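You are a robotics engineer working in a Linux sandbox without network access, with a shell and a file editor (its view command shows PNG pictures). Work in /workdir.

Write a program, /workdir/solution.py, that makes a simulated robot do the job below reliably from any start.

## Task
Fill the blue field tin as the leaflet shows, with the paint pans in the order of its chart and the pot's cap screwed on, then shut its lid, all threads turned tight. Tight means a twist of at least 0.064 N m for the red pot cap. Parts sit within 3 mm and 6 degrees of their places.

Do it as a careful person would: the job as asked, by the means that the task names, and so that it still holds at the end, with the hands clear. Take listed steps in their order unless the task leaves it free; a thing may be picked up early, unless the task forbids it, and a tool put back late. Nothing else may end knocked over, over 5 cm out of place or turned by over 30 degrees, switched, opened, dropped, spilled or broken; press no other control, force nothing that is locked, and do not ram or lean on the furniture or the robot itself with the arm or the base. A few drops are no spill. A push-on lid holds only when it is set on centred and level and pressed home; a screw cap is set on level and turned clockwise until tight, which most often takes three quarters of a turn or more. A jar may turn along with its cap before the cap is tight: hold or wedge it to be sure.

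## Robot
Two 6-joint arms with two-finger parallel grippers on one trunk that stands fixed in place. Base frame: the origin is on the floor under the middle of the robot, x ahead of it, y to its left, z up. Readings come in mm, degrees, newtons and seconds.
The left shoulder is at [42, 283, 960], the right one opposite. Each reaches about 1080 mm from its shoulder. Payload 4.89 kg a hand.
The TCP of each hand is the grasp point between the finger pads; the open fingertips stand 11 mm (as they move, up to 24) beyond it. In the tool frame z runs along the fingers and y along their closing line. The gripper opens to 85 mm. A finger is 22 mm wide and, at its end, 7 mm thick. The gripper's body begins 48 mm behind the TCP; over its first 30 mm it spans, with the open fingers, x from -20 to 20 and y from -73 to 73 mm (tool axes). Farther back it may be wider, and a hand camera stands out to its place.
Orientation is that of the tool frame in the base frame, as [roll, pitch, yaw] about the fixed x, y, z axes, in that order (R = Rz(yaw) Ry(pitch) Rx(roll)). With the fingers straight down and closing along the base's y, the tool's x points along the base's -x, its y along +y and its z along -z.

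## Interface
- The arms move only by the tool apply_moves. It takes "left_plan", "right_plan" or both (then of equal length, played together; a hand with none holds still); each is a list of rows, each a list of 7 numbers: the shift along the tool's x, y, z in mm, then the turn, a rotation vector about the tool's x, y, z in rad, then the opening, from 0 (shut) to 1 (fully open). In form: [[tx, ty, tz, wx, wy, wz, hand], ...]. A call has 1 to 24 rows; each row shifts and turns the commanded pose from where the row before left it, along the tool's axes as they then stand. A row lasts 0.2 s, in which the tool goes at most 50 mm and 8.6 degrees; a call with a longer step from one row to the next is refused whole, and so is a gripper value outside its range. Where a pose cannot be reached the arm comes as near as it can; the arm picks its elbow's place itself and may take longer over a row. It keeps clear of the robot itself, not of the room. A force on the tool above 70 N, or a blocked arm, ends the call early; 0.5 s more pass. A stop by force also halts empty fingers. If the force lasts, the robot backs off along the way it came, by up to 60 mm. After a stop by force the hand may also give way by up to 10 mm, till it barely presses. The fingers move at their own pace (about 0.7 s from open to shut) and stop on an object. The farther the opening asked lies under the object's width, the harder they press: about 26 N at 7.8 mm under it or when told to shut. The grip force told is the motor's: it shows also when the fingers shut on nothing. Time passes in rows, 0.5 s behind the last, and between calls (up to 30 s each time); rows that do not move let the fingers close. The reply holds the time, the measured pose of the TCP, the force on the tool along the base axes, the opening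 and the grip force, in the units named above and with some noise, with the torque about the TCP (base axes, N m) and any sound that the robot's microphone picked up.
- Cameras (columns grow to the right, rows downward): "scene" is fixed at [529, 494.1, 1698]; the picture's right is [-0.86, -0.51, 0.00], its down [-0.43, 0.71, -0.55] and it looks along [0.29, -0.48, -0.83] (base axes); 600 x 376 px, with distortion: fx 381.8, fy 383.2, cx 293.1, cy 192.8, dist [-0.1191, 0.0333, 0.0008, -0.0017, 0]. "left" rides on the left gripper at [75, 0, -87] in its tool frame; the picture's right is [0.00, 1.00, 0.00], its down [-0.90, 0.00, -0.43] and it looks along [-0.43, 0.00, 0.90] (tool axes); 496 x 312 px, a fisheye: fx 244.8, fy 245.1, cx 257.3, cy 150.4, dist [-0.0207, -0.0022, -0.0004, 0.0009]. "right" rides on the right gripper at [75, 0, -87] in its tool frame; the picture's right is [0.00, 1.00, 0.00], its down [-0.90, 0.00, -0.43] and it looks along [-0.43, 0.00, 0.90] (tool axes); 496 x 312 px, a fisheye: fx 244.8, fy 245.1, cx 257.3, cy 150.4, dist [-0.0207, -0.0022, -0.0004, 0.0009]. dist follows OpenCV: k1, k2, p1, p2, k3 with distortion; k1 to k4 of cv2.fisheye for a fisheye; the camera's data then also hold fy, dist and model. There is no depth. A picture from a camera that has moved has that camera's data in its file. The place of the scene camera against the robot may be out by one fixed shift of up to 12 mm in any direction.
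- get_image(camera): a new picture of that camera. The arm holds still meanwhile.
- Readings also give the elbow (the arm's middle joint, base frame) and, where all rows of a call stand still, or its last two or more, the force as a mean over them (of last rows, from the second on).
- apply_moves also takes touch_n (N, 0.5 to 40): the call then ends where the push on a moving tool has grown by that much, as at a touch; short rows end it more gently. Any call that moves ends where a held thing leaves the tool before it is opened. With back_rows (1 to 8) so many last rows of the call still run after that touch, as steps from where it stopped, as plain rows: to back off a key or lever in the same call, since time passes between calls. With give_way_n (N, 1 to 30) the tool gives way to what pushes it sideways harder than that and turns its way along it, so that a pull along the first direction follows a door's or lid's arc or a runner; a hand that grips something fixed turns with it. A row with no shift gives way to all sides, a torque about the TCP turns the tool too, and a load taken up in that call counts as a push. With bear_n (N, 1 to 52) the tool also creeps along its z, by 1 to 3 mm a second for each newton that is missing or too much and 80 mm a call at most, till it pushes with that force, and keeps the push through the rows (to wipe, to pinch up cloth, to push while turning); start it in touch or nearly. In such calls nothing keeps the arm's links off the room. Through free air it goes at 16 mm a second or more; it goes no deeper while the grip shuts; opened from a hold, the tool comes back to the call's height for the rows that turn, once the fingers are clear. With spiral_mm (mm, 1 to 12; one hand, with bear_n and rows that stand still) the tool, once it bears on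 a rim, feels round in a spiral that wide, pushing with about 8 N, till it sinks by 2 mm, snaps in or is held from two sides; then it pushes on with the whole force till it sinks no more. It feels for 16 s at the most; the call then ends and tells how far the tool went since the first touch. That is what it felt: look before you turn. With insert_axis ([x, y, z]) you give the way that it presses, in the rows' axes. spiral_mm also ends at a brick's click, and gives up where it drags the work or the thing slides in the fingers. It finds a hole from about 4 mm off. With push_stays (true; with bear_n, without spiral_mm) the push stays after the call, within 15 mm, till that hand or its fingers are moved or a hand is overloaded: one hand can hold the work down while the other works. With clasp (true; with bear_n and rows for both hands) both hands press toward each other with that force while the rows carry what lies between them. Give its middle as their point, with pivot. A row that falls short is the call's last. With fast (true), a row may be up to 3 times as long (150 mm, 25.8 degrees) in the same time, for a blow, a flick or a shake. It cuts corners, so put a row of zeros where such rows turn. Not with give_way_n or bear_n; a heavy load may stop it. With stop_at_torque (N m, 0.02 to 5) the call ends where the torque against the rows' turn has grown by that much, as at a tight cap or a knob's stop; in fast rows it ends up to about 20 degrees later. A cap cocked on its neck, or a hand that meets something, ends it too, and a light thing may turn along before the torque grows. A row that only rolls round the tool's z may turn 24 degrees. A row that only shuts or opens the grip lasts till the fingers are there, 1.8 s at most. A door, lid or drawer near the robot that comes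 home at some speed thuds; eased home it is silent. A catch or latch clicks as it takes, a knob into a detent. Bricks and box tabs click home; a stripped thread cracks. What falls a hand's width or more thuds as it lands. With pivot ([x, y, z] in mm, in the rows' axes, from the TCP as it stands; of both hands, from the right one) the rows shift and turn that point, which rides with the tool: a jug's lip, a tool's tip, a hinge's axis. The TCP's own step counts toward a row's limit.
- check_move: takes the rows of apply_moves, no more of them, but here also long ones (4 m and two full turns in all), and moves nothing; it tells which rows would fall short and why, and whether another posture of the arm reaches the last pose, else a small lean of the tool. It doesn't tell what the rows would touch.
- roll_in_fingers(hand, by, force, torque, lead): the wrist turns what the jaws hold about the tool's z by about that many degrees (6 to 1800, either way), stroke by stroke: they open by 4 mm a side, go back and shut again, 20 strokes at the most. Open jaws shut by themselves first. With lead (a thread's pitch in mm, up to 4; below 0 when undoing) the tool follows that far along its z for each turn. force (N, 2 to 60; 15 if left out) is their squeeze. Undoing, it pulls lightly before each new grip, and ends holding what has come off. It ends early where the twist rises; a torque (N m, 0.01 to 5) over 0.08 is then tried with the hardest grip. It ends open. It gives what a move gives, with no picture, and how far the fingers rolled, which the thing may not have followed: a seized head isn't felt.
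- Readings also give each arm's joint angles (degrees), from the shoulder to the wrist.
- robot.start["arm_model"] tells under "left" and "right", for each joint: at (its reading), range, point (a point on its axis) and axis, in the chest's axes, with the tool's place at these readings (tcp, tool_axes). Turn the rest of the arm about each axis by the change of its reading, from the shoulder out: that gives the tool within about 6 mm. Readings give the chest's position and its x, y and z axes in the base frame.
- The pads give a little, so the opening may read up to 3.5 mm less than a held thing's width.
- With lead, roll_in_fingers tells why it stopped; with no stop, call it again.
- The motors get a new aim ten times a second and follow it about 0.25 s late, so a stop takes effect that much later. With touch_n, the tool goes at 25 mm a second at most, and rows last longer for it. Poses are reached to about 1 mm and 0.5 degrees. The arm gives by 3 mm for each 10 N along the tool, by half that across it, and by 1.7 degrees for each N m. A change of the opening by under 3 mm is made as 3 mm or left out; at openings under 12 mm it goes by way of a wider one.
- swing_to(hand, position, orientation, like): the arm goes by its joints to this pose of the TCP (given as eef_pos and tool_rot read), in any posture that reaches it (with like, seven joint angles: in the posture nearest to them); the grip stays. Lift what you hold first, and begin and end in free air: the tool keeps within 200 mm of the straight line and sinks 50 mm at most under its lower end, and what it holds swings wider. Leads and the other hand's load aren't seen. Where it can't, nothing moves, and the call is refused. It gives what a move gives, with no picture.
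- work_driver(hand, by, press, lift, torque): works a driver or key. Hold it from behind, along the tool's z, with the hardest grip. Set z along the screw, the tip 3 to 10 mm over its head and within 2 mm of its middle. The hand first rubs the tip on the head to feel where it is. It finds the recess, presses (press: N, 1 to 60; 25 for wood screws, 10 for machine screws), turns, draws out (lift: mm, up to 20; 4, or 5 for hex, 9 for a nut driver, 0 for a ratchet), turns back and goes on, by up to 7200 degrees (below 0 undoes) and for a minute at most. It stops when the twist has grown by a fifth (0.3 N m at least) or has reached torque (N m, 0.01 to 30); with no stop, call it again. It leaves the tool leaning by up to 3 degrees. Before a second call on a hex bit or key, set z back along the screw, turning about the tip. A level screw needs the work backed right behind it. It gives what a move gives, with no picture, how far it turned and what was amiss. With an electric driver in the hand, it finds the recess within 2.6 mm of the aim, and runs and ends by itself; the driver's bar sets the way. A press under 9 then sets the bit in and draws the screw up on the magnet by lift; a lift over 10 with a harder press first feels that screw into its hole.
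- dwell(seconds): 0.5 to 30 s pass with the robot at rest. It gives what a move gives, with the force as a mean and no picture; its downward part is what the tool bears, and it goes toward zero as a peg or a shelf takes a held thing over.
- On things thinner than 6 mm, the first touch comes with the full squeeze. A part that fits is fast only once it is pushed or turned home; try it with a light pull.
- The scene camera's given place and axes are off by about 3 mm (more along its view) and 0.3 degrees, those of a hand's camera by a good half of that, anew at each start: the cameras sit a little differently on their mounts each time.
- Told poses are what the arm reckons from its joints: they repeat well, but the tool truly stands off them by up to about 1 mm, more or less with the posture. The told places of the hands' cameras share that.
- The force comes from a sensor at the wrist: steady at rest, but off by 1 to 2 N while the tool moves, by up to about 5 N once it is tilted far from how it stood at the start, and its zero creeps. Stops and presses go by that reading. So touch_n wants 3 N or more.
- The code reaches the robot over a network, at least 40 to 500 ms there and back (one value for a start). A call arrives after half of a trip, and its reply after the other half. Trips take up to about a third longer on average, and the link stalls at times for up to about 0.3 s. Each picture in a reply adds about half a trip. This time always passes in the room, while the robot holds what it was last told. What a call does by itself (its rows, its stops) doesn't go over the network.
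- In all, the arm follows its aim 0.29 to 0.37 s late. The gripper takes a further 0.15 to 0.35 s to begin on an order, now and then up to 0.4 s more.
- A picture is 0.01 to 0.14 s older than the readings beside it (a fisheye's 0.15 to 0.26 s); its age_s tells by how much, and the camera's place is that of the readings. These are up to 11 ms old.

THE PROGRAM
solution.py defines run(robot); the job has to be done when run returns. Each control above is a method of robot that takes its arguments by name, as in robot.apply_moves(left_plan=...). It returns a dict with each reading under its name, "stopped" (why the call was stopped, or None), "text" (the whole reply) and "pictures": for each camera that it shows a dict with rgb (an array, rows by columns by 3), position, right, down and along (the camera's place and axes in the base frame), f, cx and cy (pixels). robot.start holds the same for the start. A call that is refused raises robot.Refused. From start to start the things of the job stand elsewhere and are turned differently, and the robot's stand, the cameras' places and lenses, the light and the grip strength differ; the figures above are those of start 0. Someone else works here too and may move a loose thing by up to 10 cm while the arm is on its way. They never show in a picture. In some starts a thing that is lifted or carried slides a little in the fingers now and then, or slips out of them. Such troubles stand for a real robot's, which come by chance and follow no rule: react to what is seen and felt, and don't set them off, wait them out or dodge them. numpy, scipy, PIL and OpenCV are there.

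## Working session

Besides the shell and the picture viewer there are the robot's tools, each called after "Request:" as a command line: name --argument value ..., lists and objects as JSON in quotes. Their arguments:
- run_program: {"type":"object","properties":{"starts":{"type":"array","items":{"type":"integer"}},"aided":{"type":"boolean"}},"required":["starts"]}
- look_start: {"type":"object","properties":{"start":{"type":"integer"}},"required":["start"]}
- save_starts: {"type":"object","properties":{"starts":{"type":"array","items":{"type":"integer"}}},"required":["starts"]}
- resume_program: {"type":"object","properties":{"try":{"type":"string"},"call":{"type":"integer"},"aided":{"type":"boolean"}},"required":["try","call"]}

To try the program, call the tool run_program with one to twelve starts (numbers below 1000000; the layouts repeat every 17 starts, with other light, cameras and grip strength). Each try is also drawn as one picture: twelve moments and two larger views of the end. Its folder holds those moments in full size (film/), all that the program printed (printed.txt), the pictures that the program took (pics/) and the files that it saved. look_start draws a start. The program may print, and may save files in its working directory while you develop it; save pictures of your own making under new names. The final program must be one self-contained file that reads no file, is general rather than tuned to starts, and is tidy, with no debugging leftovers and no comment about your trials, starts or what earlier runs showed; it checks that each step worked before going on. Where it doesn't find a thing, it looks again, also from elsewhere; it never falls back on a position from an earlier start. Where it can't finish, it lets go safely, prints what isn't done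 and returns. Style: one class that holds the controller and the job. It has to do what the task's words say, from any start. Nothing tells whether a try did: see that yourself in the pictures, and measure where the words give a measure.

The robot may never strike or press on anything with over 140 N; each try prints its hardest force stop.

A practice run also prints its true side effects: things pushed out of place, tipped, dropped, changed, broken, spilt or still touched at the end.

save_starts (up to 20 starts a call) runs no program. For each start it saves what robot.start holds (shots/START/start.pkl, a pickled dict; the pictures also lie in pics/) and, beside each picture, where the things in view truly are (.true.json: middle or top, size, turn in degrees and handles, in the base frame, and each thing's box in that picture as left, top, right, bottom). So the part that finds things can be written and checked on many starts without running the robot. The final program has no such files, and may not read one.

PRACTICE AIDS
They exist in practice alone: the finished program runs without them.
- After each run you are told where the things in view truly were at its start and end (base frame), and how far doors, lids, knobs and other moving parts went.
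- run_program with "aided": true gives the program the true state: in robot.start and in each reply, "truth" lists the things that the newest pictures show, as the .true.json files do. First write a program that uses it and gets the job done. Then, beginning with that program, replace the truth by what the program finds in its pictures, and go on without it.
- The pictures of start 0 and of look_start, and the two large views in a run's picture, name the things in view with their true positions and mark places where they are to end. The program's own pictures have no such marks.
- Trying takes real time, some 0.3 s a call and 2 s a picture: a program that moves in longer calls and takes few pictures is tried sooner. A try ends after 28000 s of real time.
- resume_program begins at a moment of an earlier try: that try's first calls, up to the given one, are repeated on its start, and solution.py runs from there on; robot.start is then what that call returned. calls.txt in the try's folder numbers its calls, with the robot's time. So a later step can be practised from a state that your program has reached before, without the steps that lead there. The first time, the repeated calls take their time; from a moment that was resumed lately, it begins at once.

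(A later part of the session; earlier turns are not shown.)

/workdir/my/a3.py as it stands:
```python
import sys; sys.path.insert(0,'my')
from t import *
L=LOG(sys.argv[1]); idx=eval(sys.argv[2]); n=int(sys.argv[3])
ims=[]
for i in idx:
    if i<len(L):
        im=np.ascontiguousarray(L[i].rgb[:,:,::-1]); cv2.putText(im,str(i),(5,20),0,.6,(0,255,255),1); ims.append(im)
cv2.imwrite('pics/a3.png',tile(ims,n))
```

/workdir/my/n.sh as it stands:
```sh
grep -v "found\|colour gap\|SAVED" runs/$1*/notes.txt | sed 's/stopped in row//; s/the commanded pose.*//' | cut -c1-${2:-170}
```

View /workdir/pics/a3.png

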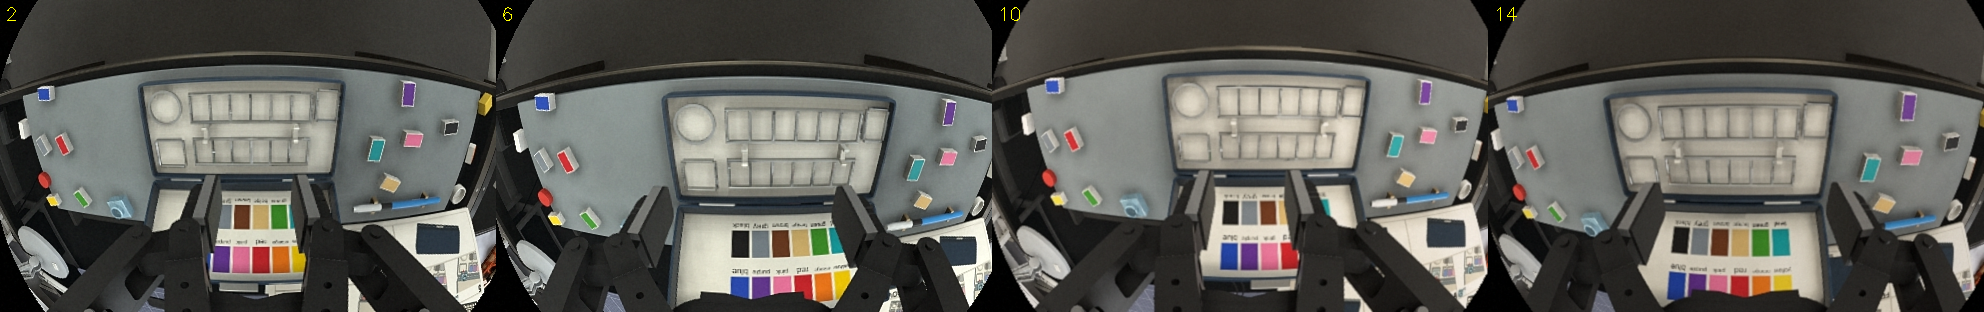

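```bash
cd /workdir && sh my/n.sh 026_start57 130 | sed -n '/^ 601 /,/dish/p' | grep -v " tin " | head -40; cat my/s2.py | head -30; python my/a3.py 026_start57 '[131,132,133,135,138,139,140,142]' 4
```

```text
 601  1160 p139 held 0.86 [-3.   0.   3.9 -0.  -0.5  0. ]
 603  1162 p140 held 0.91 [ 0.3  0.  -0.1  0.   1.  -0.1]
 609  1172 p140 pressed [-0.4  0.2 -1.6] [-0. -0. -2.] [0.  0.  0.5] [-2. -1.  0.] -89.31
 615  1179 p142 check sponge 0.89 [ 0.7 -0.3  0.1  0.1 -1.6 -0.3]
 615  1179 p142 PLAN dish left True 3.46 flat [-0.  -0.   0.   1.6] [  0.   -0.    0.  -89.3] 50.00 [ 0.   0.  22.2]
import sys,glob; sys.path.insert(0,'my')
from t import *
KN={'pan':'pan','sponge':'sponge','dish':'dish','pot':'pot','cap':'cap','brush':'brush'}
def truth_near(l,kind,p):
    c=[t for t in l['truth'] or [] if 'centre' in t and kind in t['name'] and not (kind=='pot' and 'cap' in t['name'])]
    if not c: return None
    t=min(c,key=lambda t:np.linalg.norm(np.array(t['centre'])-p))
    return t if np.linalg.norm(np.array(t['centre'])-p)<25 else None
if __name__=='__main__':
  for run in sys.argv[1:]:
    D=pickle.load(open(glob.glob(f'runs/{run}*')[0]+'/log.pkl','rb'))
    print(run)
    for i,l in enumerate(D):
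        if l['held'] is None: continue
        kind=[k for k,P,h in l['things'] if h][0]
        tool=camera_pose(l['pic'])@inverse(l['mount']); P=tool@l['held']
        t=truth_near(l,kind,P[:3,3])
        if t is None: print(i,kind,'none'); continue
        d=(np.array(t['centre'])-P[:3,3])@tool[:3,:3]
        if np.abs(d[0])>1.6 or abs(d[2])>1.8 or abs(t['tilt']-tilt_of(P))>4: print(i,l['h'],kind,'true-prior in tool',d,t['tilt'],'%.1f'%tilt_of(P))
```

View /workdir/pics/a3.png

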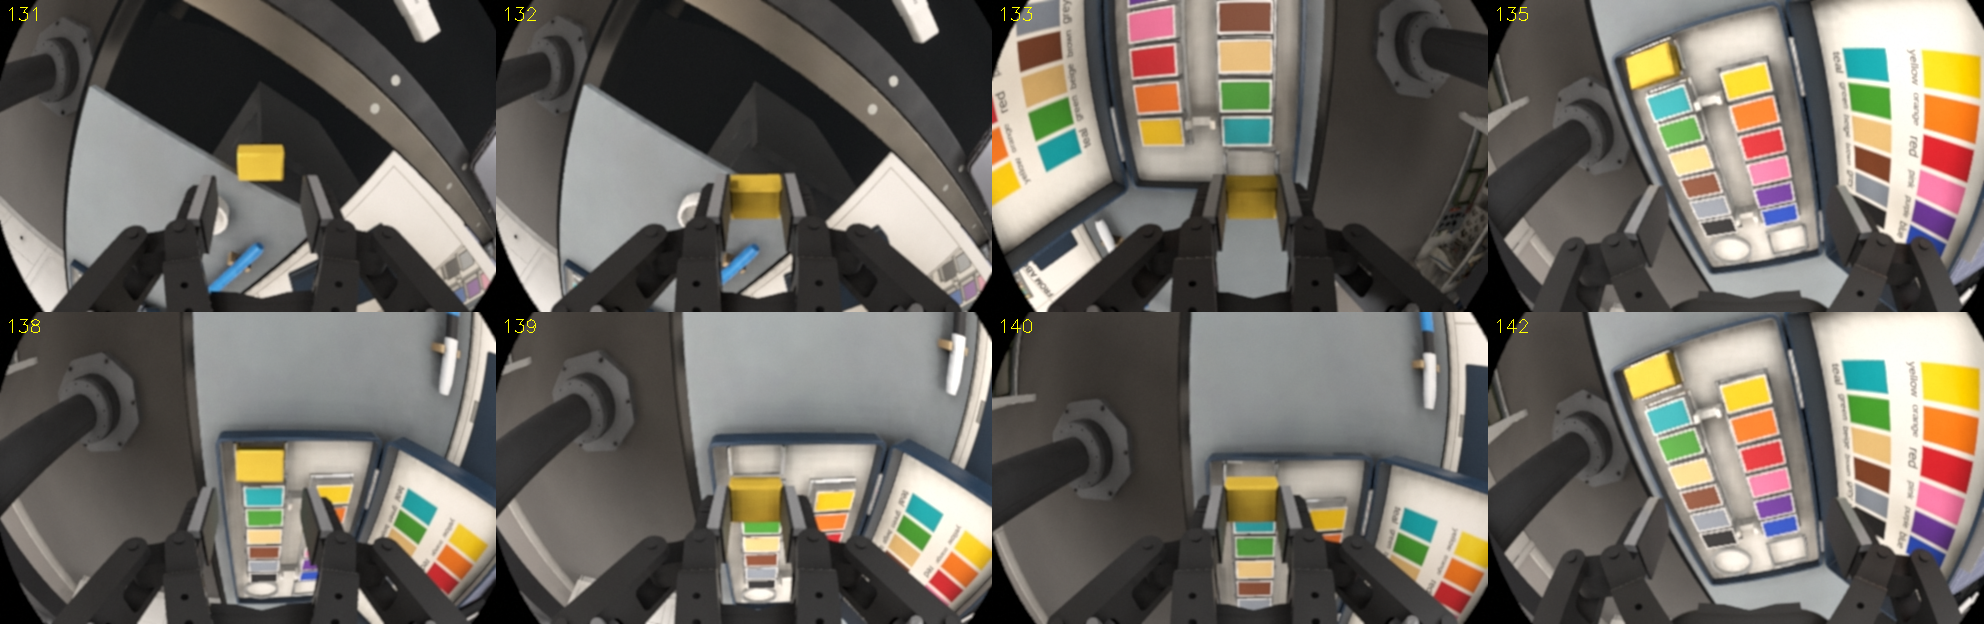

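```bash
cd /workdir && wc -l src/*.py && cat src/core.py
```

```text
  700 src/core.py
   38 src/dev.py
   17 src/dev0.py
  907 src/job.py
   90 src/job0.py
 1752 total
import itertools
from types import SimpleNamespace

import cv2
import numpy as np
from scipy import ndimage
from scipy.optimize import linear_sum_assignment
from scipy.spatial.transform import Rotation

X, Y, Z = np.eye(3)


def turn(axis, degrees):
    return Rotation.from_rotvec(np.radians(degrees) * np.asarray(axis, float)).as_matrix()


def pose(position=(0, 0, 0), rotation=np.eye(3)):
    T = np.eye(4)
    T[:3, :3], T[:3, 3] = rotation, position
    return T


def inverse(T):
    return pose(-T[:3, 3] @ T[:3, :3], T[:3, :3].T)


def apply(T, points):
    return np.asarray(points, float) @ T[:3, :3].T + T[:3, 3]


def shifted(T, shift):
    return pose(T[:3, 3] + shift, T[:3, :3])


def unit(v):
    return v / (np.linalg.norm(v, axis=-1, keepdims=True) + 1e-12)


def twist(d):
    """The pose made of a shift (mm) and a rotation vector (degrees)."""
    return pose(d[:3], turn(d[3:], 1))


def untwist(T):
    return np.r_[T[:3, 3], Rotation.from_matrix(T[:3, :3]).as_rotvec(degrees=True)]


def yaw_of(T):
    return np.degrees(np.arctan2(T[1, 0] - T[0, 1], T[0, 0] + T[1, 1]))


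def tilt_of(T):
    return np.degrees(np.arccos(np.clip(T[2, 2], -1, 1)))


def rectangle(a, b, x=0, y=0):
    return np.array([[a, b], [-a, b], [-a, -b], [a, -b]], float) + [x, y]


def circle(r):
    t = np.radians(np.arange(0, 360, 10))
    return r * np.c_[np.cos(t), np.sin(t)]


def edge_rows(point, tangent, outward, face, other_face, colour):
    columns = [point, tangent, outward, face, other_face, colour]
    return np.hstack([np.broadcast_to(c, (len(point), np.shape(c)[-1])) for c in columns])


def loop(polygon, z, step, margin):
    points, tangents = [], []
    for a, b in zip(polygon, np.roll(polygon, -1, 0)):
        length = np.linalg.norm(b - a)
        n = max(1, int((length - 2 * margin) / step))
        for k in range(n):
            points.append([*((a + b) / 2 + unit(b - a) * step * (k - (n - 1) / 2)), z])
            tangents.append([*unit(b - a), 0])
    return np.array(points), np.array(tangents), np.cross(tangents, Z)


def patch(polygon, z, colour, step=2.0, margin=1.0):
    return edge_rows(*loop(polygon, z, step, margin), Z, 0 * Z, colour)


def solid(polygon, z0, z1, colour, step=2.0, margin=1.0):
    rows = []
    for z, face in ((z0, -Z), (z1, Z)):
        point, tangent, out = loop(polygon, z, step, margin)
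        rows.append(edge_rows(point, tangent, out + face, face, out, colour))
    sides = np.cross(unit(np.c_[np.roll(polygon, -1, 0) - polygon, np.zeros(len(polygon))]), Z)
    before = np.roll(sides, 1, 0)
    for z in np.arange(z0 + margin + step / 2, z1 - margin, step):
        rows.append(edge_rows(np.c_[polygon, np.full(len(polygon), z)], Z, sides + before, sides, before, colour))
    return np.vstack(rows)


def hollow(polygon, z0, z1, colour, step=2.0, margin=1.0):
    point, tangent, out = loop(polygon, z0, step, margin)
    return np.vstack([edge_rows(point, tangent, out, -out, 0 * Z, colour),
                      edge_rows(point + (z1 - z0) * Z, tangent, out, out, 0 * Z, colour)])


def placed(T, edges):
    moved = edges.copy()
    moved[:, :15] = (edges[:, :15].reshape(-1, 3) @ T[:3, :3].T).reshape(-1, 15)
    moved[:, :3] += T[:3, 3]
    return moved


WHITE = np.array([0, 0, 0, 1.0])
BRIGHT = np.array([1, 1, 1, 0]) / 3
YELLOW = np.array([0.5, 0.5, -1, 0])
RED = np.array([1, -0.5, -0.5, 0])
BLUE = np.array([-1, 0, 1.0, 0])


def project(view, points):
    c = apply(inverse(view.camera), points)
    r = np.hypot(c[..., 0], c[..., 1]) + 1e-9
    t = np.arctan2(r, c[..., 2])
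    bent = t * (1 + np.polyval([*view.dist[::-1], 0], t * t))
    return c[..., :2] * (bent / r)[..., None] * view.focal + view.centre


def sample(image, pixels):
    pixels = np.asarray(pixels, np.float32)
    return cv2.remap(image, pixels[..., 0], pixels[..., 1], cv2.INTER_LINEAR)


def hidden(points, eye, boxes, margin=1.0):
    """Tells for each point whether one of the boxes lies between it and the eye."""
    boxes = np.reshape(boxes, (-1, 15))
    axes, half = boxes[:, 3:12].reshape(-1, 3, 3), boxes[:, 12:] + margin
    start = np.einsum("bij,bj->bi", axes, eye - boxes[:, :3])
    way = ((points - eye) @ axes.reshape(-1, 3).T).reshape(*points.shape[:-1], len(boxes), 3) + 1e-9
    middle, span = -start / way, half / np.abs(way)
    return ((middle - span).max(-1) < np.minimum((middle + span).min(-1), 1)).any(-1)


def in_sight(view, points, blocks=()):
    pixels = project(view, points)
    return (sample(view.mask, np.atleast_3d(pixels.T).T).reshape(points.shape[:-1]) > 0.99) & ~hidden(
        points, view.camera[:3, 3], blocks)


def match(view, edges, reach, blocks=()):
    """Looks across each visible edge point for the expected colour step, about `reach` pixels to each side."""
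    point, tangent, outward, face, other = (edges[:, k:k + 3] for k in range(0, 15, 3))
    sight = view.camera[:3, 3] - point
    seen = (((face * sight).sum(1) > 0) != ((other * sight).sum(1) > 0)) & in_sight(view, point, blocks)
    if not seen.any():
        return np.zeros((0, 3)), np.zeros((0, 3)), np.zeros(0), np.zeros(0)
    point, sight = point[seen], sight[seen]
    normal = unit(np.cross(tangent[seen], sight))
    normal *= np.sign((normal * outward[seen]).sum(1))[:, None]
    pixel = np.linalg.norm(sight, axis=1) / view.focal[0]
    n = int(np.ceil(4 * reach)) + 2
    steps = np.arange(-n, n + 1) / 2
    ends = project(view, np.stack([point, point + normal * pixel[:, None]], 1))
    line = ends[:, :1] + steps[:, None] * (ends[:, 1:] - ends[:, :1])
    profile = (sample(view.image, line) * edges[seen, None, 15:]).sum(2)
    fall = profile[:, :-2] - profile[:, 2:]
    inner = fall[:, 1:-1]
    peak = (inner > fall[:, :-2]) & (inner >= fall[:, 2:])
    rating = np.sqrt(np.maximum(inner, 0)) * peak * np.exp(-0.5 * (steps[2:-2] / reach) ** 2)
    k = rating.argmax(1)
    a, b, c = (fall[np.arange(len(k)), k + j] for j in range(3))
    offset = steps[2:-2][k] + 0.25 * np.clip((a - c) / np.minimum(a - 2 * b + c, -1e-6), -1, 1)
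    trust = np.clip((b - 2.5) / 6, 0, 1) * (rating.max(1) > 0)
    return point, normal / pixel[:, None], offset, trust


def fit(edges, start, views, spread, reaches=(4, 3, 2, 1.5, 1, 1), blocks=(), axes=None):
    """Fits an edge model to pictures. `spread` tells how far each of the six coordinates may stray from `start`,
    along the given axes (the base's if none). The support is the share of the edges that is truly there."""
    frame = pose(start[:3, 3], np.eye(3) if axes is None else axes)
    T, local, stiff = frame, inverse(frame) @ start, 1 / np.square(spread)
    for reach in reaches:
        model = placed(T @ local, edges)
        point, normal, offset, trust = map(np.concatenate, zip(*(match(v, model, reach, blocks) for v in views)))
        if len(point) < 12:
            return SimpleNamespace(pose=start, support=0.0, evidence=-np.inf)
        point, normal = (point - T[:3, 3]) @ frame[:3, :3], normal @ frame[:3, :3]
        J = np.c_[normal, np.radians(np.cross(point, normal))]
        away = inverse(frame) @ T
        d = robust_step(J, offset, trust, reach, stiff, untwist(away))
        T = frame @ pose(away[:3, 3] + d[:3], turn(d[3:], 1) @ away[:3, :3])
    good = trust * np.exp(-0.5 * ((offset - J @ d) / 0.8) ** 2)
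    return SimpleNamespace(pose=T @ local, support=good.mean(), evidence=(good - 0.45).sum())


def box(x0, x1, y0, y1, z0, z1, T=np.eye(4)):
    low, high = np.array([x0, y0, z0], float), np.array([x1, y1, z1], float)
    return np.r_[apply(T, (low + high) / 2), T[:3, :3].T.ravel(), np.abs(high - low) / 2]


def moved_boxes(T, boxes):
    boxes = np.array(boxes, float).reshape(-1, 15)
    boxes[:, :12] = (boxes[:, :12].reshape(-1, 3) @ T[:3, :3].T).reshape(-1, 12)
    boxes[:, :3] += T[:3, 3]
    return boxes


def fingertip(width):
    return np.sqrt(57.15 ** 2 - ((width - 10) / 2) ** 2) - 32.7


def gripper_boxes(width):
    a, t = width / 2, fingertip(width)
    boxes = []
    for s in (1, -1):
        boxes += [box(-11, 11, s * a, s * (a + 7.3), t - 37.5, t),
                  box(-8, 8, s * (a + 7), s * (a + 13.5), t - 37.5, t - 6),
                  box(-15, 15, s * a, s * (a + 24), t - 56, t - 33),
                  box(-15, 15, s * a, s * (a + 34), t - 60, t - 41)]
    return np.array(boxes + [box(-20, 20, -a - 40, a + 40, -60, t - 55), box(-20, 20, -73, 73, -85, -55),
                             box(-38, 38, -38, 38, -150, -70), box(-57, -30, -18, 18, -122, -82),
                             box(30, 99, -20, 20, -120, -78), box(-48, 48, -48, 48, -300, -140)])


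def masked(view, boxes, mask, grow=2):
    mask = mask.copy()
    signs = np.array([s for s in itertools.product((-1, 0, 1), repeat=3)])
    for b in boxes:
        outline = project(view, b[:3] + (signs * b[12:]) @ b[3:12].reshape(3, 3))
        hull = cv2.convexHull(np.round(outline).astype(np.int32))
        cv2.fillConvexPoly(mask, hull, 0)
        cv2.polylines(mask, [hull], True, 0, 2 * grow + 1)
    return mask


def camera_pose(picture):
    axes = np.array([picture["right"], picture["down"], picture["along"]]).T
    return pose(picture["position"], Rotation.from_matrix(axes).as_matrix())


def make_view(picture, tool, width, error=np.eye(4)):
    rgb = np.asarray(picture["rgb"])
    told = camera_pose(picture)
    smooth = cv2.GaussianBlur(rgb.astype(np.float32), (0, 0), 0.6)
    view = SimpleNamespace(
        rgb=rgb, image=np.dstack([smooth, smooth.min(2)]), told=told, camera=told, tool=tool,
        dist=np.array(picture["dist"]), focal=np.array([picture["f"], picture["fy"]]),
        centre=np.array([picture["cx"], picture["cy"]]))
    view.camera = tool @ error @ inverse(tool) @ told
    rows, columns = np.indices(rgb.shape[:2])
    view.frame = (np.hypot(columns - view.centre[0], rows - view.centre[1]) < view.focal[0]).astype(np.float32)
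    view.frame[:3] = view.frame[-3:] = view.frame[:, :3] = view.frame[:, -3:] = 0
    view.mask = masked(view, moved_boxes(tool, gripper_boxes(width)[:8]), view.frame)
    return view


def gap(A, B):
    """A lower bound of the distance between two sets of boxes; below 0 where they overlap."""
    d = B[None, :, :3] - A[:, None, :3]
    Ra, Rb = A[:, 3:12].reshape(-1, 3, 3), B[:, 3:12].reshape(-1, 3, 3)
    C = np.abs(np.einsum("aik,bjk->abij", Ra, Rb))
    along_a = np.abs(np.einsum("aik,abk->abi", Ra, d)) - A[:, None, 12:] - np.einsum("abij,bj->abi", C, B[:, 12:])
    along_b = np.abs(np.einsum("bjk,abk->abj", Rb, d)) - B[None, :, 12:] - np.einsum("abij,ai->abj", C, A[:, 12:])
    return np.maximum(along_a.max(2), along_b.max(2)).min()


DOWN = np.diag([-1.0, 1.0, -1.0])


def downward(position, yaw=0.0):
    return pose(position, turn(Z, yaw) @ DOWN)


def lean_and_yaw(T):
    z = T[:3, 2]
    lean = unit(np.cross(-Z, z)) * np.degrees(np.arccos(np.clip(-z[2], -1, 1)))
    return lean, yaw_of(turn(lean, -1) @ T[:3, :3] @ DOWN)


FLOOR, CELL_TOP, WALL_TOP = 4.0, 8.0, 13.5
HINGE = np.array([62.5, 0, 14.0])
LID_OPEN, LID_LOW, LID_TOP, LID_JAWS = 118.0, 22.0, 35.5, 48.0


def lid_pose(degrees):
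    return pose(HINGE, turn(Y, degrees))


SWATCHES = [(x, 12.25 + 22.6 * (2.5 - k), 19.75) for x in (-93.9, -39.6) for k in range(6)]


def tin_edges():
    outside = solid(rectangle(61.3, 116.2), 0.8, WALL_TOP, -WHITE, 5, 8)
    chart = np.vstack([patch(rectangle(16.1, 9.5, x, y), z, -WHITE, 9, 1) for x, y, z in SWATCHES])
    chart[:, 9:12] *= -1
    return np.vstack([hollow(rectangle(58.4, 113.5), FLOOR, WALL_TOP, WHITE, 5, 8), outside[outside[:, 0] < 60],
                      placed(lid_pose(LID_OPEN), chart)])


TIN_EDGES = tin_edges()


def grid(T, xs, ys, z):
    x, y = np.meshgrid(xs, ys, indexing="ij")
    return apply(T, np.stack([x, y, np.full(x.shape, z)], -1))


def seen_at(view, points, blocks=()):
    """The picture's colours at a grid of points, and which of the points are in sight."""
    return sample(view.image, project(view, points)), in_sight(view, points, blocks)


def find_tin(view, height):
    eye = view.camera[:3, 3]
    xs, ys = eye[0] + np.arange(-350, 350, 2.0), eye[1] + np.arange(-450, 450, 2.0)
    image, valid = seen_at(view, grid(np.eye(4), xs, ys, height))
    white = ndimage.gaussian_filter(image[..., 3], 1) * valid
    best = SimpleNamespace(pose=None, support=0.0, evidence=0.0)
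    for level in np.percentile(white[valid], 98) * np.array([0.5, 0.6, 0.7, 0.8, 0.9]):
        labels, count = ndimage.label(ndimage.binary_opening(white > level))
        for k in np.flatnonzero(np.bincount(labels.ravel())[1:] > 1500) + 1:
            (i, j), (a, b), angle = cv2.minAreaRect(np.argwhere(labels == k).astype(np.float32))
            if a > b:
                a, b, angle = b, a, angle + 90
            scale = 113 / b
            if not (0.7 < scale < 1.4 and 45 < a * scale < 70):
                continue
            middle = eye + scale * (np.array([xs[0] + 2 * i, ys[0] + 2 * j, height]) - eye)
            for yaw in (angle, angle + 180):
                found = fit(TIN_EDGES, pose(middle - FLOOR * Z, turn(Z, yaw)), [view], [20, 20, 30, 0.01, 0.01, 10],
                            (5, 4, 3, 2, 1.5, 1, 1))
                best = max(best, found, key=lambda f: f.evidence)
    return best


def calibrate(views, tin, height_known):
    """Finds the tin's pose and how the hand camera truly sits, from several views by that camera."""
    x = np.zeros(10)
    stiff = 1 / np.square([9, 9, 0.01 if height_known else 9, 3, 2, 2, 3 if height_known else 0.01, 0.2, 0.2, 0.2])
    for reach in (5, 4, 3, 2, 1.5, 1, 1, None):
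        T, error = shifted(tin, x[:3]) @ pose(rotation=turn(Z, x[3])), twist(x[4:])
        for view in views:
            view.camera = view.tool @ error @ inverse(view.tool) @ view.told
        if reach is None:
            return T, error, float(np.mean(trust * np.exp(-0.5 * (offset / 0.7) ** 2)))
        found = []
        for view in views:
            point, normal, offset, trust = match(view, placed(T, TIN_EDGES), reach)
            in_tool = normal @ view.tool[:3, :3]
            found.append((np.c_[normal, np.radians(np.cross(point - T[:3, 3], normal)[:, 2]), -in_tool,
                                -np.radians(np.cross(apply(inverse(view.tool), point), in_tool))], offset, trust))
        J, offset, trust = (np.concatenate(c) for c in zip(*found))
        x = x + robust_step(J, offset, trust, reach, stiff, x)


def robust_step(J, offset, trust, reach, stiff, away):
    d = np.zeros(len(stiff))
    for scale in (2 * reach, reach, 0.6 * reach):
        w = trust / (1 + ((offset - J @ d) / scale) ** 2) ** 2 / reach ** 2
        d = np.linalg.solve((J.T * w) @ J + np.diag(stiff), J.T @ (w * offset) - stiff * away)
    return d


def lid_boxes(T):
    return [box(-124, -1, -116.5, 116.5, 19.5, 22.5, T), box(-124, -1, 113, 116.5, 0, 22.5, T),
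            box(-124, -1, -116.5, -113, 0, 22.5, T), box(-127, -120, -116.5, 116.5, -4, 22.5, T),
< truncated lines 370-416 >
...                solid(circle(18.1), 0.8, 14, WHITE), patch(circle(15.3), 14, -WHITE)),
    "pot": make_kind((32, 32, 24), 4, (ON_SIDE,), 5.5, 15,
                     solid(rectangle(16.1, 16.1), 0.6, 15.6, BLUE, 2, 2), patch(circle(8.75), 24, -BRIGHT)),
    "cap": make_kind((28, 28, 12), 0, (ON_SIDE,), 2.0, 10, solid(circle(14), 0.3, 11.7, RED)),
    "brush": make_kind((170, 11, 11), 1, (), 2.5, 10, brush_edges()),
}
MAT_THICKNESS, LEAFLET_WIDTH = 8.0, 440.0


def boxes_of(things):
    return np.reshape([moved_boxes(t.pose, KINDS[t.kind].box) for t in things], (-1, 15))


def half_height(kind, rotation):
    half, up = KINDS[kind].size / 2, np.abs(rotation[2])
    return half @ up if KINDS[kind].turns else half[2] * up[2] + half[0] * np.hypot(*up[:2])


def mat_colour(view, mat, blocks):
    """The mat's colour in a view, which serves as that view's grey card; None if too little of it shows."""
    xs, ys = (np.arange(6 - h, h - 6, 6.0) for h in mat.half)
    points = grid(mat.pose, xs, ys, 0)
    image, valid = seen_at(view, points, blocks)
    valid &= np.linalg.norm(points - view.camera[:3, 3], axis=2) < 1.5 * (view.camera[2, 3] - mat.pose[2, 3])
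    return np.percentile(image[valid], 60, axis=0)[:3] if valid.sum() > 40 else None


def tint(ratio):
    return np.linalg.norm(ratio - ratio.mean(-1, keepdims=True), axis=-1)


def find_mat(views, tin, blocks):
    """The middle of the mat's top and its half sizes."""
    xs, ys = np.arange(-250, 350, 2.0), np.arange(-600, 600, 2.0)
    points = grid(tin, xs, ys, 0)
    votes = np.zeros(points.shape[:2])
    for view in views:
        image, valid = seen_at(view, points, blocks)
        ratio = cv2.blur(image[..., :3], (3, 3)) / view.mat
        like = (tint(ratio) < 0.09) & (np.abs(ratio.mean(2) - 1) < 0.33)
        votes += valid * (like - 0.5) / np.square(points - view.camera[:3, 3]).sum(2) ** 2
    labels, _ = ndimage.label(ndimage.binary_opening(votes > 0, np.ones((9, 9))))
    beside = np.unique(labels[np.abs(xs) < 50][:, np.abs(ys) < 200])
    cells = 2 * np.argwhere(np.isin(labels, beside[beside > 0])) + [xs[0], ys[0]]
    boxes = []
    for angle in np.arange(-15, 15, 0.5):
        low, high = np.percentile(cells @ turn(Z, angle)[:2, :2], [1, 99], axis=0)
        boxes.append((np.prod(high - low), angle, (low + high) / 2, (high - low) / 2))
    _, angle, middle, half = min(boxes, key=lambda b: b[0])
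    rough = tin @ pose(rotation=turn(Z, angle)) @ pose([*middle, 0])
    rim, limits = patch(rectangle(*(half + [3, 6])), 0, BRIGHT, 6, 10), []
    for way in (X, Y, -X, -Y):
        side = placed(rough, rim[rim[:, 6:9] @ way > 0.9])
        found = [match(view, side, 8, blocks) for view in views]
        point, normal, offset, trust = map(np.concatenate, zip(*found))
        places = (apply(inverse(rough), point) @ way + offset / (normal @ rough[:3, :3] @ way))[trust > 0.9]
        limits.append(np.median(places) if len(places) > 8 else np.abs(way[:2]) @ half)
    ahead, behind = np.reshape(limits, (2, 2))
    return area_at(rough, *(ahead - behind) / 2, *(ahead + behind) / 2)


def area_at(T, x, y, half_x, half_y):
    return SimpleNamespace(pose=T @ pose([x, y, 0]), half=np.array([half_x, half_y]))


def over_edge(area, points):
    """How far points lie outside an area, such as the mat (below 0 inside)."""
    return (np.abs(apply(inverse(area.pose), points)[..., :2]) - area.half).max(-1)


def on_level(view, points, z):
    """Where the lines of sight through the points meet the height z."""
    eye = view.camera[:3, 3]
    return eye + (points - eye) * ((z - eye[2]) / (points[..., 2] - eye[2]))[..., None]


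def stand_out(view, mat, points, blocks):
    """Maps of the places where something stands out from the mat or from the dark table."""
    image, valid = seen_at(view, points, blocks)
    ratio = image[..., :3] / view.mat
    light, outside = ratio.mean(2), over_edge(mat, on_level(view, points, mat.pose[2, 3]))
    coloured = (tint(ratio) > 0.13) & (ratio.max(2) > 0.55)
    bare = valid & (outside < -4) & ~coloured & (np.abs(light - 1.05) < 0.2)
    ground = (cv2.GaussianBlur(light * bare, (0, 0), 20) + 1e-3) / (cv2.GaussianBlur(1.0 * bare, (0, 0), 20) + 1e-3)
    ridge = cv2.morphologyEx(light, cv2.MORPH_TOPHAT, np.ones((7, 7)))
    painted = coloured | ((outside < -4) & (light < 0.5))
    bright = painted | (light > 1.1 * ground) | ((ridge > 0.1) & (light > 0.9))
    for found in (bright | ((outside > 4) & (light > 0.6)), bright, painted):
        found = ndimage.binary_fill_holes(ndimage.binary_closing(found & valid, np.ones((3, 3))))
        yield ndimage.binary_opening(found, np.ones((5, 5)))


def spot_of(view, points):
    """The middle, direction and size of a level patch of points."""
    middle, (a, b), angle = cv2.minAreaRect(points[:, :2].astype(np.float32))
    return SimpleNamespace(view=view, point=np.array([*middle, points[0, 2]]), yaw=angle + 90 * (a < b),
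                           length=max(a, b), width=min(a, b))


def spots(view, mat, area, blocks):
    """The patches in an area that may be parts."""
    points = grid(area.pose, *(np.arange(-h, h, 1.25) for h in area.half), 6)
    for found in stand_out(view, mat, points, blocks):
        labels, count = ndimage.label(found)
        for k in range(1, count + 1):
            yield spot_of(view, points[labels == k])


def guesses(kind, spot, mat):
    """Poses in which a part could be lying at a spot: flat, toppled, or slanting over the mat's edge."""
    local = apply(inverse(mat.pose), spot.point)[:2]
    axis = np.argmax(np.abs(local) - mat.half)
    outside, outward = over_edge(mat, spot.point), mat.pose[:3, axis] * np.sign(local[axis])
    levels = [0] if outside < 4 else [0, -MAT_THICKNESS] if outside < 10 else [-MAT_THICKNESS]
    upright = [turn(Z, spot.yaw + a) for a in range(0, 360 // (KINDS[kind].turns or 8), 45)]
    toppled = [turn(Z, spot.yaw + a) @ R for R in KINDS[kind].attitudes for a in range(0, 360, 90)]
    lying = list(itertools.product(upright + toppled, levels))
    if -10 < outside < 28:
        lying += [(turn(np.cross(Z, outward), a) @ R, -MAT_THICKNESS) for R in upright for a in (18, 36)]
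    for R, level in lying:
        yield pose(on_level(spot.view, spot.point, mat.pose[2, 3] + level + half_height(kind, R)), R)


def brush_guesses(spot, mat):
    for yaw, back, level in itertools.product((0, 180), (0, 22, 32), (11.5, 5.5, -2.5)):
        R = turn(Z, spot.yaw + yaw)
        yield pose(on_level(spot.view, spot.point, mat.pose[2, 3] + level) - back * R[:, 0], R)


def new_spot(before, after):
    """The patch in which the tin's contents differ most between two records from the same places, or None."""
    xs, ys = np.arange(-66, 67, 1.0), np.arange(-120, 121, 1.0)
    points, changes = grid(after.tin, xs, ys, 16), []
    for old, new in zip(before.views, after.views):
        (a, was_seen), (b, is_seen) = seen_at(old, grid(before.tin, xs, ys, 16)), seen_at(new, points)
        change, valid = (b - a)[..., :3] / np.median(a), was_seen & is_seen
        change -= (a[..., :3] / np.median(a)) * (np.median((b / (a + 1))[valid, :3], axis=0) - 1)
        changes.append(np.where(valid, ndimage.median_filter(np.abs(change).max(2), 7), np.inf))
    change = np.nan_to_num(np.min(changes, axis=0), posinf=0)
    labels, count = ndimage.label(ndimage.binary_closing(change > max(0.1, 0.3 * change.max()), np.ones((9, 9))))
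    weights = ndimage.sum(change, labels, np.arange(count + 1))[1:]
    return spot_of(after.views[0], points[labels == weights.argmax() + 1]) if count and weights.max() > 12 else None


def fallen_guesses(kind, spot):
    """Poses in which a part could be lying at a spot in the tin, where it may lean on anything."""
    if kind == "brush":
        return [pose(spot.point, turn(Z, spot.yaw + yaw)) @ pose([along, 0, up])
                for yaw in (0, 180) for along in range(-40, 41, 8) for up in (0, 6)]
    turns = [turn(Z, yaw) @ turn(axis, tilt) for yaw in range(0, 360, 30) for axis in (X, Y) for tilt in range(0, 181, 30)
             if axis is X or tilt % 180 and KINDS[kind].turns == 2]
    return [pose(spot.point + shift, R) for R in turns for shift in itertools.product((-6, 0, 6), repeat=3)]


def colour_at(view, points, normal, blocks=()):
    """The colour of a small flat area relative to the mat's, and a weight for how well the view shows it."""
    sight = view.camera[:3, 3] - points.mean((0, 1))
    image, valid = seen_at(view, points, blocks)
    if view.mat is None or valid.mean() < 0.6:
        return np.zeros(3), 0.0
    weight = max(0, unit(sight) @ normal - 0.3) * (150 / np.linalg.norm(sight)) ** 2
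    return np.median(image[valid][:, :3], axis=0) / view.mat, weight


def face_colour(T, z, facing, views, blocks=()):
    """The colour round the point z on the z axis of T, or None where no view shows it."""
    points = grid(T, np.linspace(-6, 6, 5), np.linspace(-4, 4, 5), z)
    colours, weights = zip(*(colour_at(view, points, facing * T[:3, 2], blocks) for view in views))
    return np.average(colours, axis=0, weights=weights) if sum(weights) > 0.03 else None


def paint_of(T, views, blocks):
    """The colour of a pan's paint; None where it is turned away from the light or not in view."""
    return face_colour(T, 6, 1, views, blocks) if tilt_of(T) < 48 else None


def colour_gap(paint, swatch):
    """How unlike a pan's paint is to a swatch of the chart; paint shines a little."""
    if paint is None:
        return 2.5
    swatch = swatch + 0.09
    return np.hypot(np.linalg.norm(unit(paint) - unit(swatch)) / 0.07, np.log(paint.sum() / swatch.sum()) / 0.2)


def recognise(kind, starts, views, blocks, freedom=1):
    """The best fit of a kind of part from among several rough poses; `freedom` loosens their height and tilt."""
    edges = KINDS[kind].edges

    def rated(found):
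        tilt = tilt_of(found.pose)
        if tilt > 60:
            found.evidence -= tilt / 18
            base = face_colour(found.pose, -6, -1, views, blocks) if kind == "pan" else None
            if base is not None and (tint(base) > 0.15 or base.mean() < (1.07 if tilt > 140 else 0.8)):
                found.evidence -= 40
        return found

    rough = [rated(fit(edges, T, views, [4, 4, freedom, 3 * freedom, 3 * freedom, 12], (4, 2.5, 1.5), blocks))
             for T in starts]
    rough.sort(key=lambda f: f.evidence)
    found = max((rated(fit(edges, f.pose, views, [3, 3, 2, 5, 5, 8], (2, 1.5, 1, 1), blocks)) for f in rough[-3:]),
                key=lambda f: f.evidence)
    found.kind, found.paint = kind, paint_of(found.pose, views, blocks)
    return found


def rests(kind, T, mat):
    """The ways in which a part at about this pose can be lying: each a pose, and whether that is flat."""
    R, outside = T[:3, :3], over_edge(mat, T[:3, 3])
    up = np.argmax(np.abs(R[2]))
    up = R[:, up] * np.sign(R[2, up])
    slant = np.degrees(np.arccos(min(1, up[2])))
    level = turn(unit(np.cross(up, Z)), slant) @ R
    corners = np.array(list(itertools.product((-0.5, 0.5), repeat=3))) * KINDS[kind].size
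    overlap = -over_edge(mat, apply(T, corners)).min()
    for rotation, ground, possible in ((level, 0, slant < 25 and outside < 5),
                                       (level, -MAT_THICKNESS, slant < 25 and outside > 5 and overlap < 8),
                                       (R, -MAT_THICKNESS, slant > 5 and outside > -3 and overlap > -2)):
        if possible:
            yield pose([*T[:2, 3], mat.pose[2, 3] + ground + half_height(kind, rotation)], rotation), rotation is level


def leaflet_boxes(views, mat, blocks):
    """Boxes for the leaflet, whose white foot shows on the slope behind the mat where the lid does not hide it."""
    slope = mat.pose @ pose([mat.half[0] + 16, 0, -MAT_THICKNESS], turn(Y, -52))
    ys = np.arange(-600, 600, 10.0)
    points = grid(slope, np.arange(4, 20, 3.0), ys, 0)
    white = np.zeros(len(ys), bool)
    for view in views:
        image, valid = seen_at(view, points, blocks)
        white |= (valid & (image[..., 3] > view.mat.mean())).mean(0) > 0.7
    ys = ys[ndimage.binary_opening(white, np.ones(5))]
    if not len(ys):
        return []
    outer = ys[np.abs(ys).argmax()]
    return [box(-5, 320, outer + 20 * np.sign(outer), outer - LEAFLET_WIDTH * np.sign(outer), -60, 5, slope)]


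def tin_boxes(lid):
    walls = [box(58.4 * s, 61.3 * s, -116.2, 116.2, 0, WALL_TOP) for s in (1, -1)]
    walls += [box(-61.3, 61.3, 113.5 * s, 116.2 * s, 0, WALL_TOP) for s in (1, -1)]
    cradles = [box(-9.5, 9.5, y - 2.5, y + 2.5, 0, 23.5) for y in (61.9, -38.3)]
    return np.array([box(-59, 59, -114, 114, 0, CELL_TOP), *walls, *cradles, *lid_boxes(lid_pose(lid))])


POT_PLACE = (29, -87.3)
THREAD = 4.0


def make_slots():
    """The places in the tin, in the leaflet's order."""
    def slot(name, kind, x, y, bottom=FLOOR, yaw=0):
        return SimpleNamespace(name=name, kind=kind, thing=None, swatch=None,
                               pose=pose([x, y, bottom + KINDS[kind].size[2] / 2], turn(Z, yaw)))

    pans = [slot(f"paint pan {k + 1}", "pan", 27.05 if k < 6 else -27.05, 12.15 + 22.62 * (2.5 - k % 6))
            for k in range(12)]
    return pans + [slot("sponge", "sponge", -30, 98.7), slot("dish", "dish", -29.6, -87.3),
                   slot("pot", "pot", *POT_PLACE), slot("cap", "cap", *POT_PLACE, 24.5),
                   slot("brush", "brush", 0, 12, 14.8, 90)]


def grasps(kind, crosswise):
    """Ways to hold a part: a cost, the tool's pose in the part's frame and the width between the fingers."""
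    k = KINDS[kind]
    axes = [1] if kind == "brush" else [0, 1] if crosswise and k.turns == 2 else [0]
    shifts = (0, 4, -4, 8, -8, 10, -10) if k.turns else (0,)
    for axis, flip, lean, shift, depth in itertools.product(
            axes, (0, 180) if kind == "brush" else (0,), range(-180, 180, 10), shifts, (0, -2, 2)):
        width = k.size[axis]
        tips = pose(-k.reach_down * Z, turn(Z, 90 - 90 * axis + flip) @ turn(Y, lean) @ DOWN)
        yield 0.3 * abs(shift) + abs(depth), tips @ pose([shift, 0, depth - fingertip(width)]), width


def lean_of(T):
    return np.degrees(np.arccos(np.clip(-T[2, 2], -1, 1)))


def backed_off(T, distance):
    return shifted(T, -distance * T[:3, 2])


def lid_hold(degrees, drawn, side, facing):
    """The hand's pose in the tin's frame with one side of the lid between the jaws. With `drawn` at 1 the upper
    finger lies against the lid, at 0 the lower one; near the end the lid slides off the lower finger's tip."""
    lid, depth = lid_pose(degrees), np.interp(degrees, (4, 11, 22), (2, 10, 18))
    along = turn(X, -55 * side) @ -Z
    upper = unit(np.cross(along, lid[:3, 0])) * side
    closing = -upper * side * facing
    edge = apply(lid, [-105, 116.5 * side, 22.5 * drawn])
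    return pose(edge + upper * LID_JAWS * (0.5 - drawn) - along * (fingertip(LID_JAWS) - depth),
                np.c_[np.cross(closing, along), closing, along])
```

```bash
cd /workdir && sed -n 365,420p src/core.py
```

```text
def brush_edges():
    along_x = pose([0, 0, 5.5], turn(Y, 90))
    rows = []
    for z0, z1, colour in ((-20, 80, BLUE), (-76, -40, WHITE)):
        barrel = solid(circle(5.5), z0, z1, colour, 5, 0)
        rows.append(barrel[barrel[:, 5] > 0.5])
    for z, way, colour in ((85, 1, BLUE), (-20, -1, BLUE), (-40, 1, WHITE)):
        point, tangent, out = loop(circle(5.5), z, 2, 0)
        rows.append(edge_rows(point, tangent, way * Z, out, 0 * Z, colour))
    return placed(along_x, np.vstack(rows))


def sponge_top():
    """The rim of the sponge's top: against what lies behind it or, where a side shows, against that side's shade."""
    point, tangent, out = loop(rectangle(16.1, 11.2), 6.8, 2, 2)
    steep = out - 0.15 * Z
    return np.vstack([edge_rows(point, tangent, out, -steep, 0 * Z, YELLOW),
                      edge_rows(point, tangent, out, steep, 0 * Z, BRIGHT)])


ON_SIDE, ON_END, UPSIDE_DOWN = turn(X, 90), turn(Y, 90), turn(X, 180)


def make_kind(size, turns, attitudes, reach_down, press, *edges, seated=None, leeway=(2.6, 5)):
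    """A kind of part. Its frame lies in its middle, with x along its length. `turns` is how often it looks the same in
    one turn about z (0 if round), `attitudes` are the ways it can lie other than upright, `reach_down` is how far
    below its middle the fingertips go and `press` is the push that takes it into its place. There it is measured by
    the edges `seated` and may seem off by `leeway` (mm, degrees)."""
    half = np.array(size) / 2
    edges = placed(pose(-half[2] * Z), np.vstack(edges))
    return SimpleNamespace(size=2 * half, turns=turns, attitudes=attitudes, reach_down=reach_down, press=press,
                           edges=edges, seated=edges if seated is None else seated, leeway=leeway,
                           box=box(*np.c_[-half, half].ravel()),
                           alike=[pose(rotation=turn(Z, a)) for a in range(0, 360, 360 // (turns or 24))])


PAINT_EDGES = patch(rectangle(13.75, 8.25), 12.5, -WHITE)
KINDS = {
    "pan": make_kind((30, 19, 13), 2, (ON_SIDE, ON_END, UPSIDE_DOWN), 0.3, 15,
                     PAINT_EDGES, solid(rectangle(15.1, 9.6), 0.8, 13, WHITE)),
    "sponge": make_kind((32, 22, 16), 2, (ON_SIDE, ON_END), 1.5, 3,
                        solid(rectangle(16.1, 11.1), 1.2, 14.8, YELLOW, 2, 2), seated=sponge_top(), leeway=(1.3, 2.4)),
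    "dish": make_kind((36, 36, 14), 0, (), 0.8, 12,
                      solid(circle(18.1), 0.8, 14, WHITE), patch(circle(15.3), 14, -WHITE)),
    "pot": make_kind((32, 32, 24), 4, (ON_SIDE,), 5.5, 15,
                     solid(rectangle(16.1, 16.1), 0.6, 15.6, BLUE, 2, 2), patch(circle(8.75), 24, -BRIGHT)),
    "cap": make_kind((28, 28, 12), 0, (ON_SIDE,), 2.0, 10, solid(circle(14), 0.3, 11.7, RED)),
    "brush": make_kind((170, 11, 11), 1, (), 2.5, 10, brush_edges()),
}
MAT_THICKNESS, LEAFLET_WIDTH = 8.0, 440.0


def boxes_of(things):
    return np.reshape([moved_boxes(t.pose, KINDS[t.kind].box) for t in things], (-1, 15))
```

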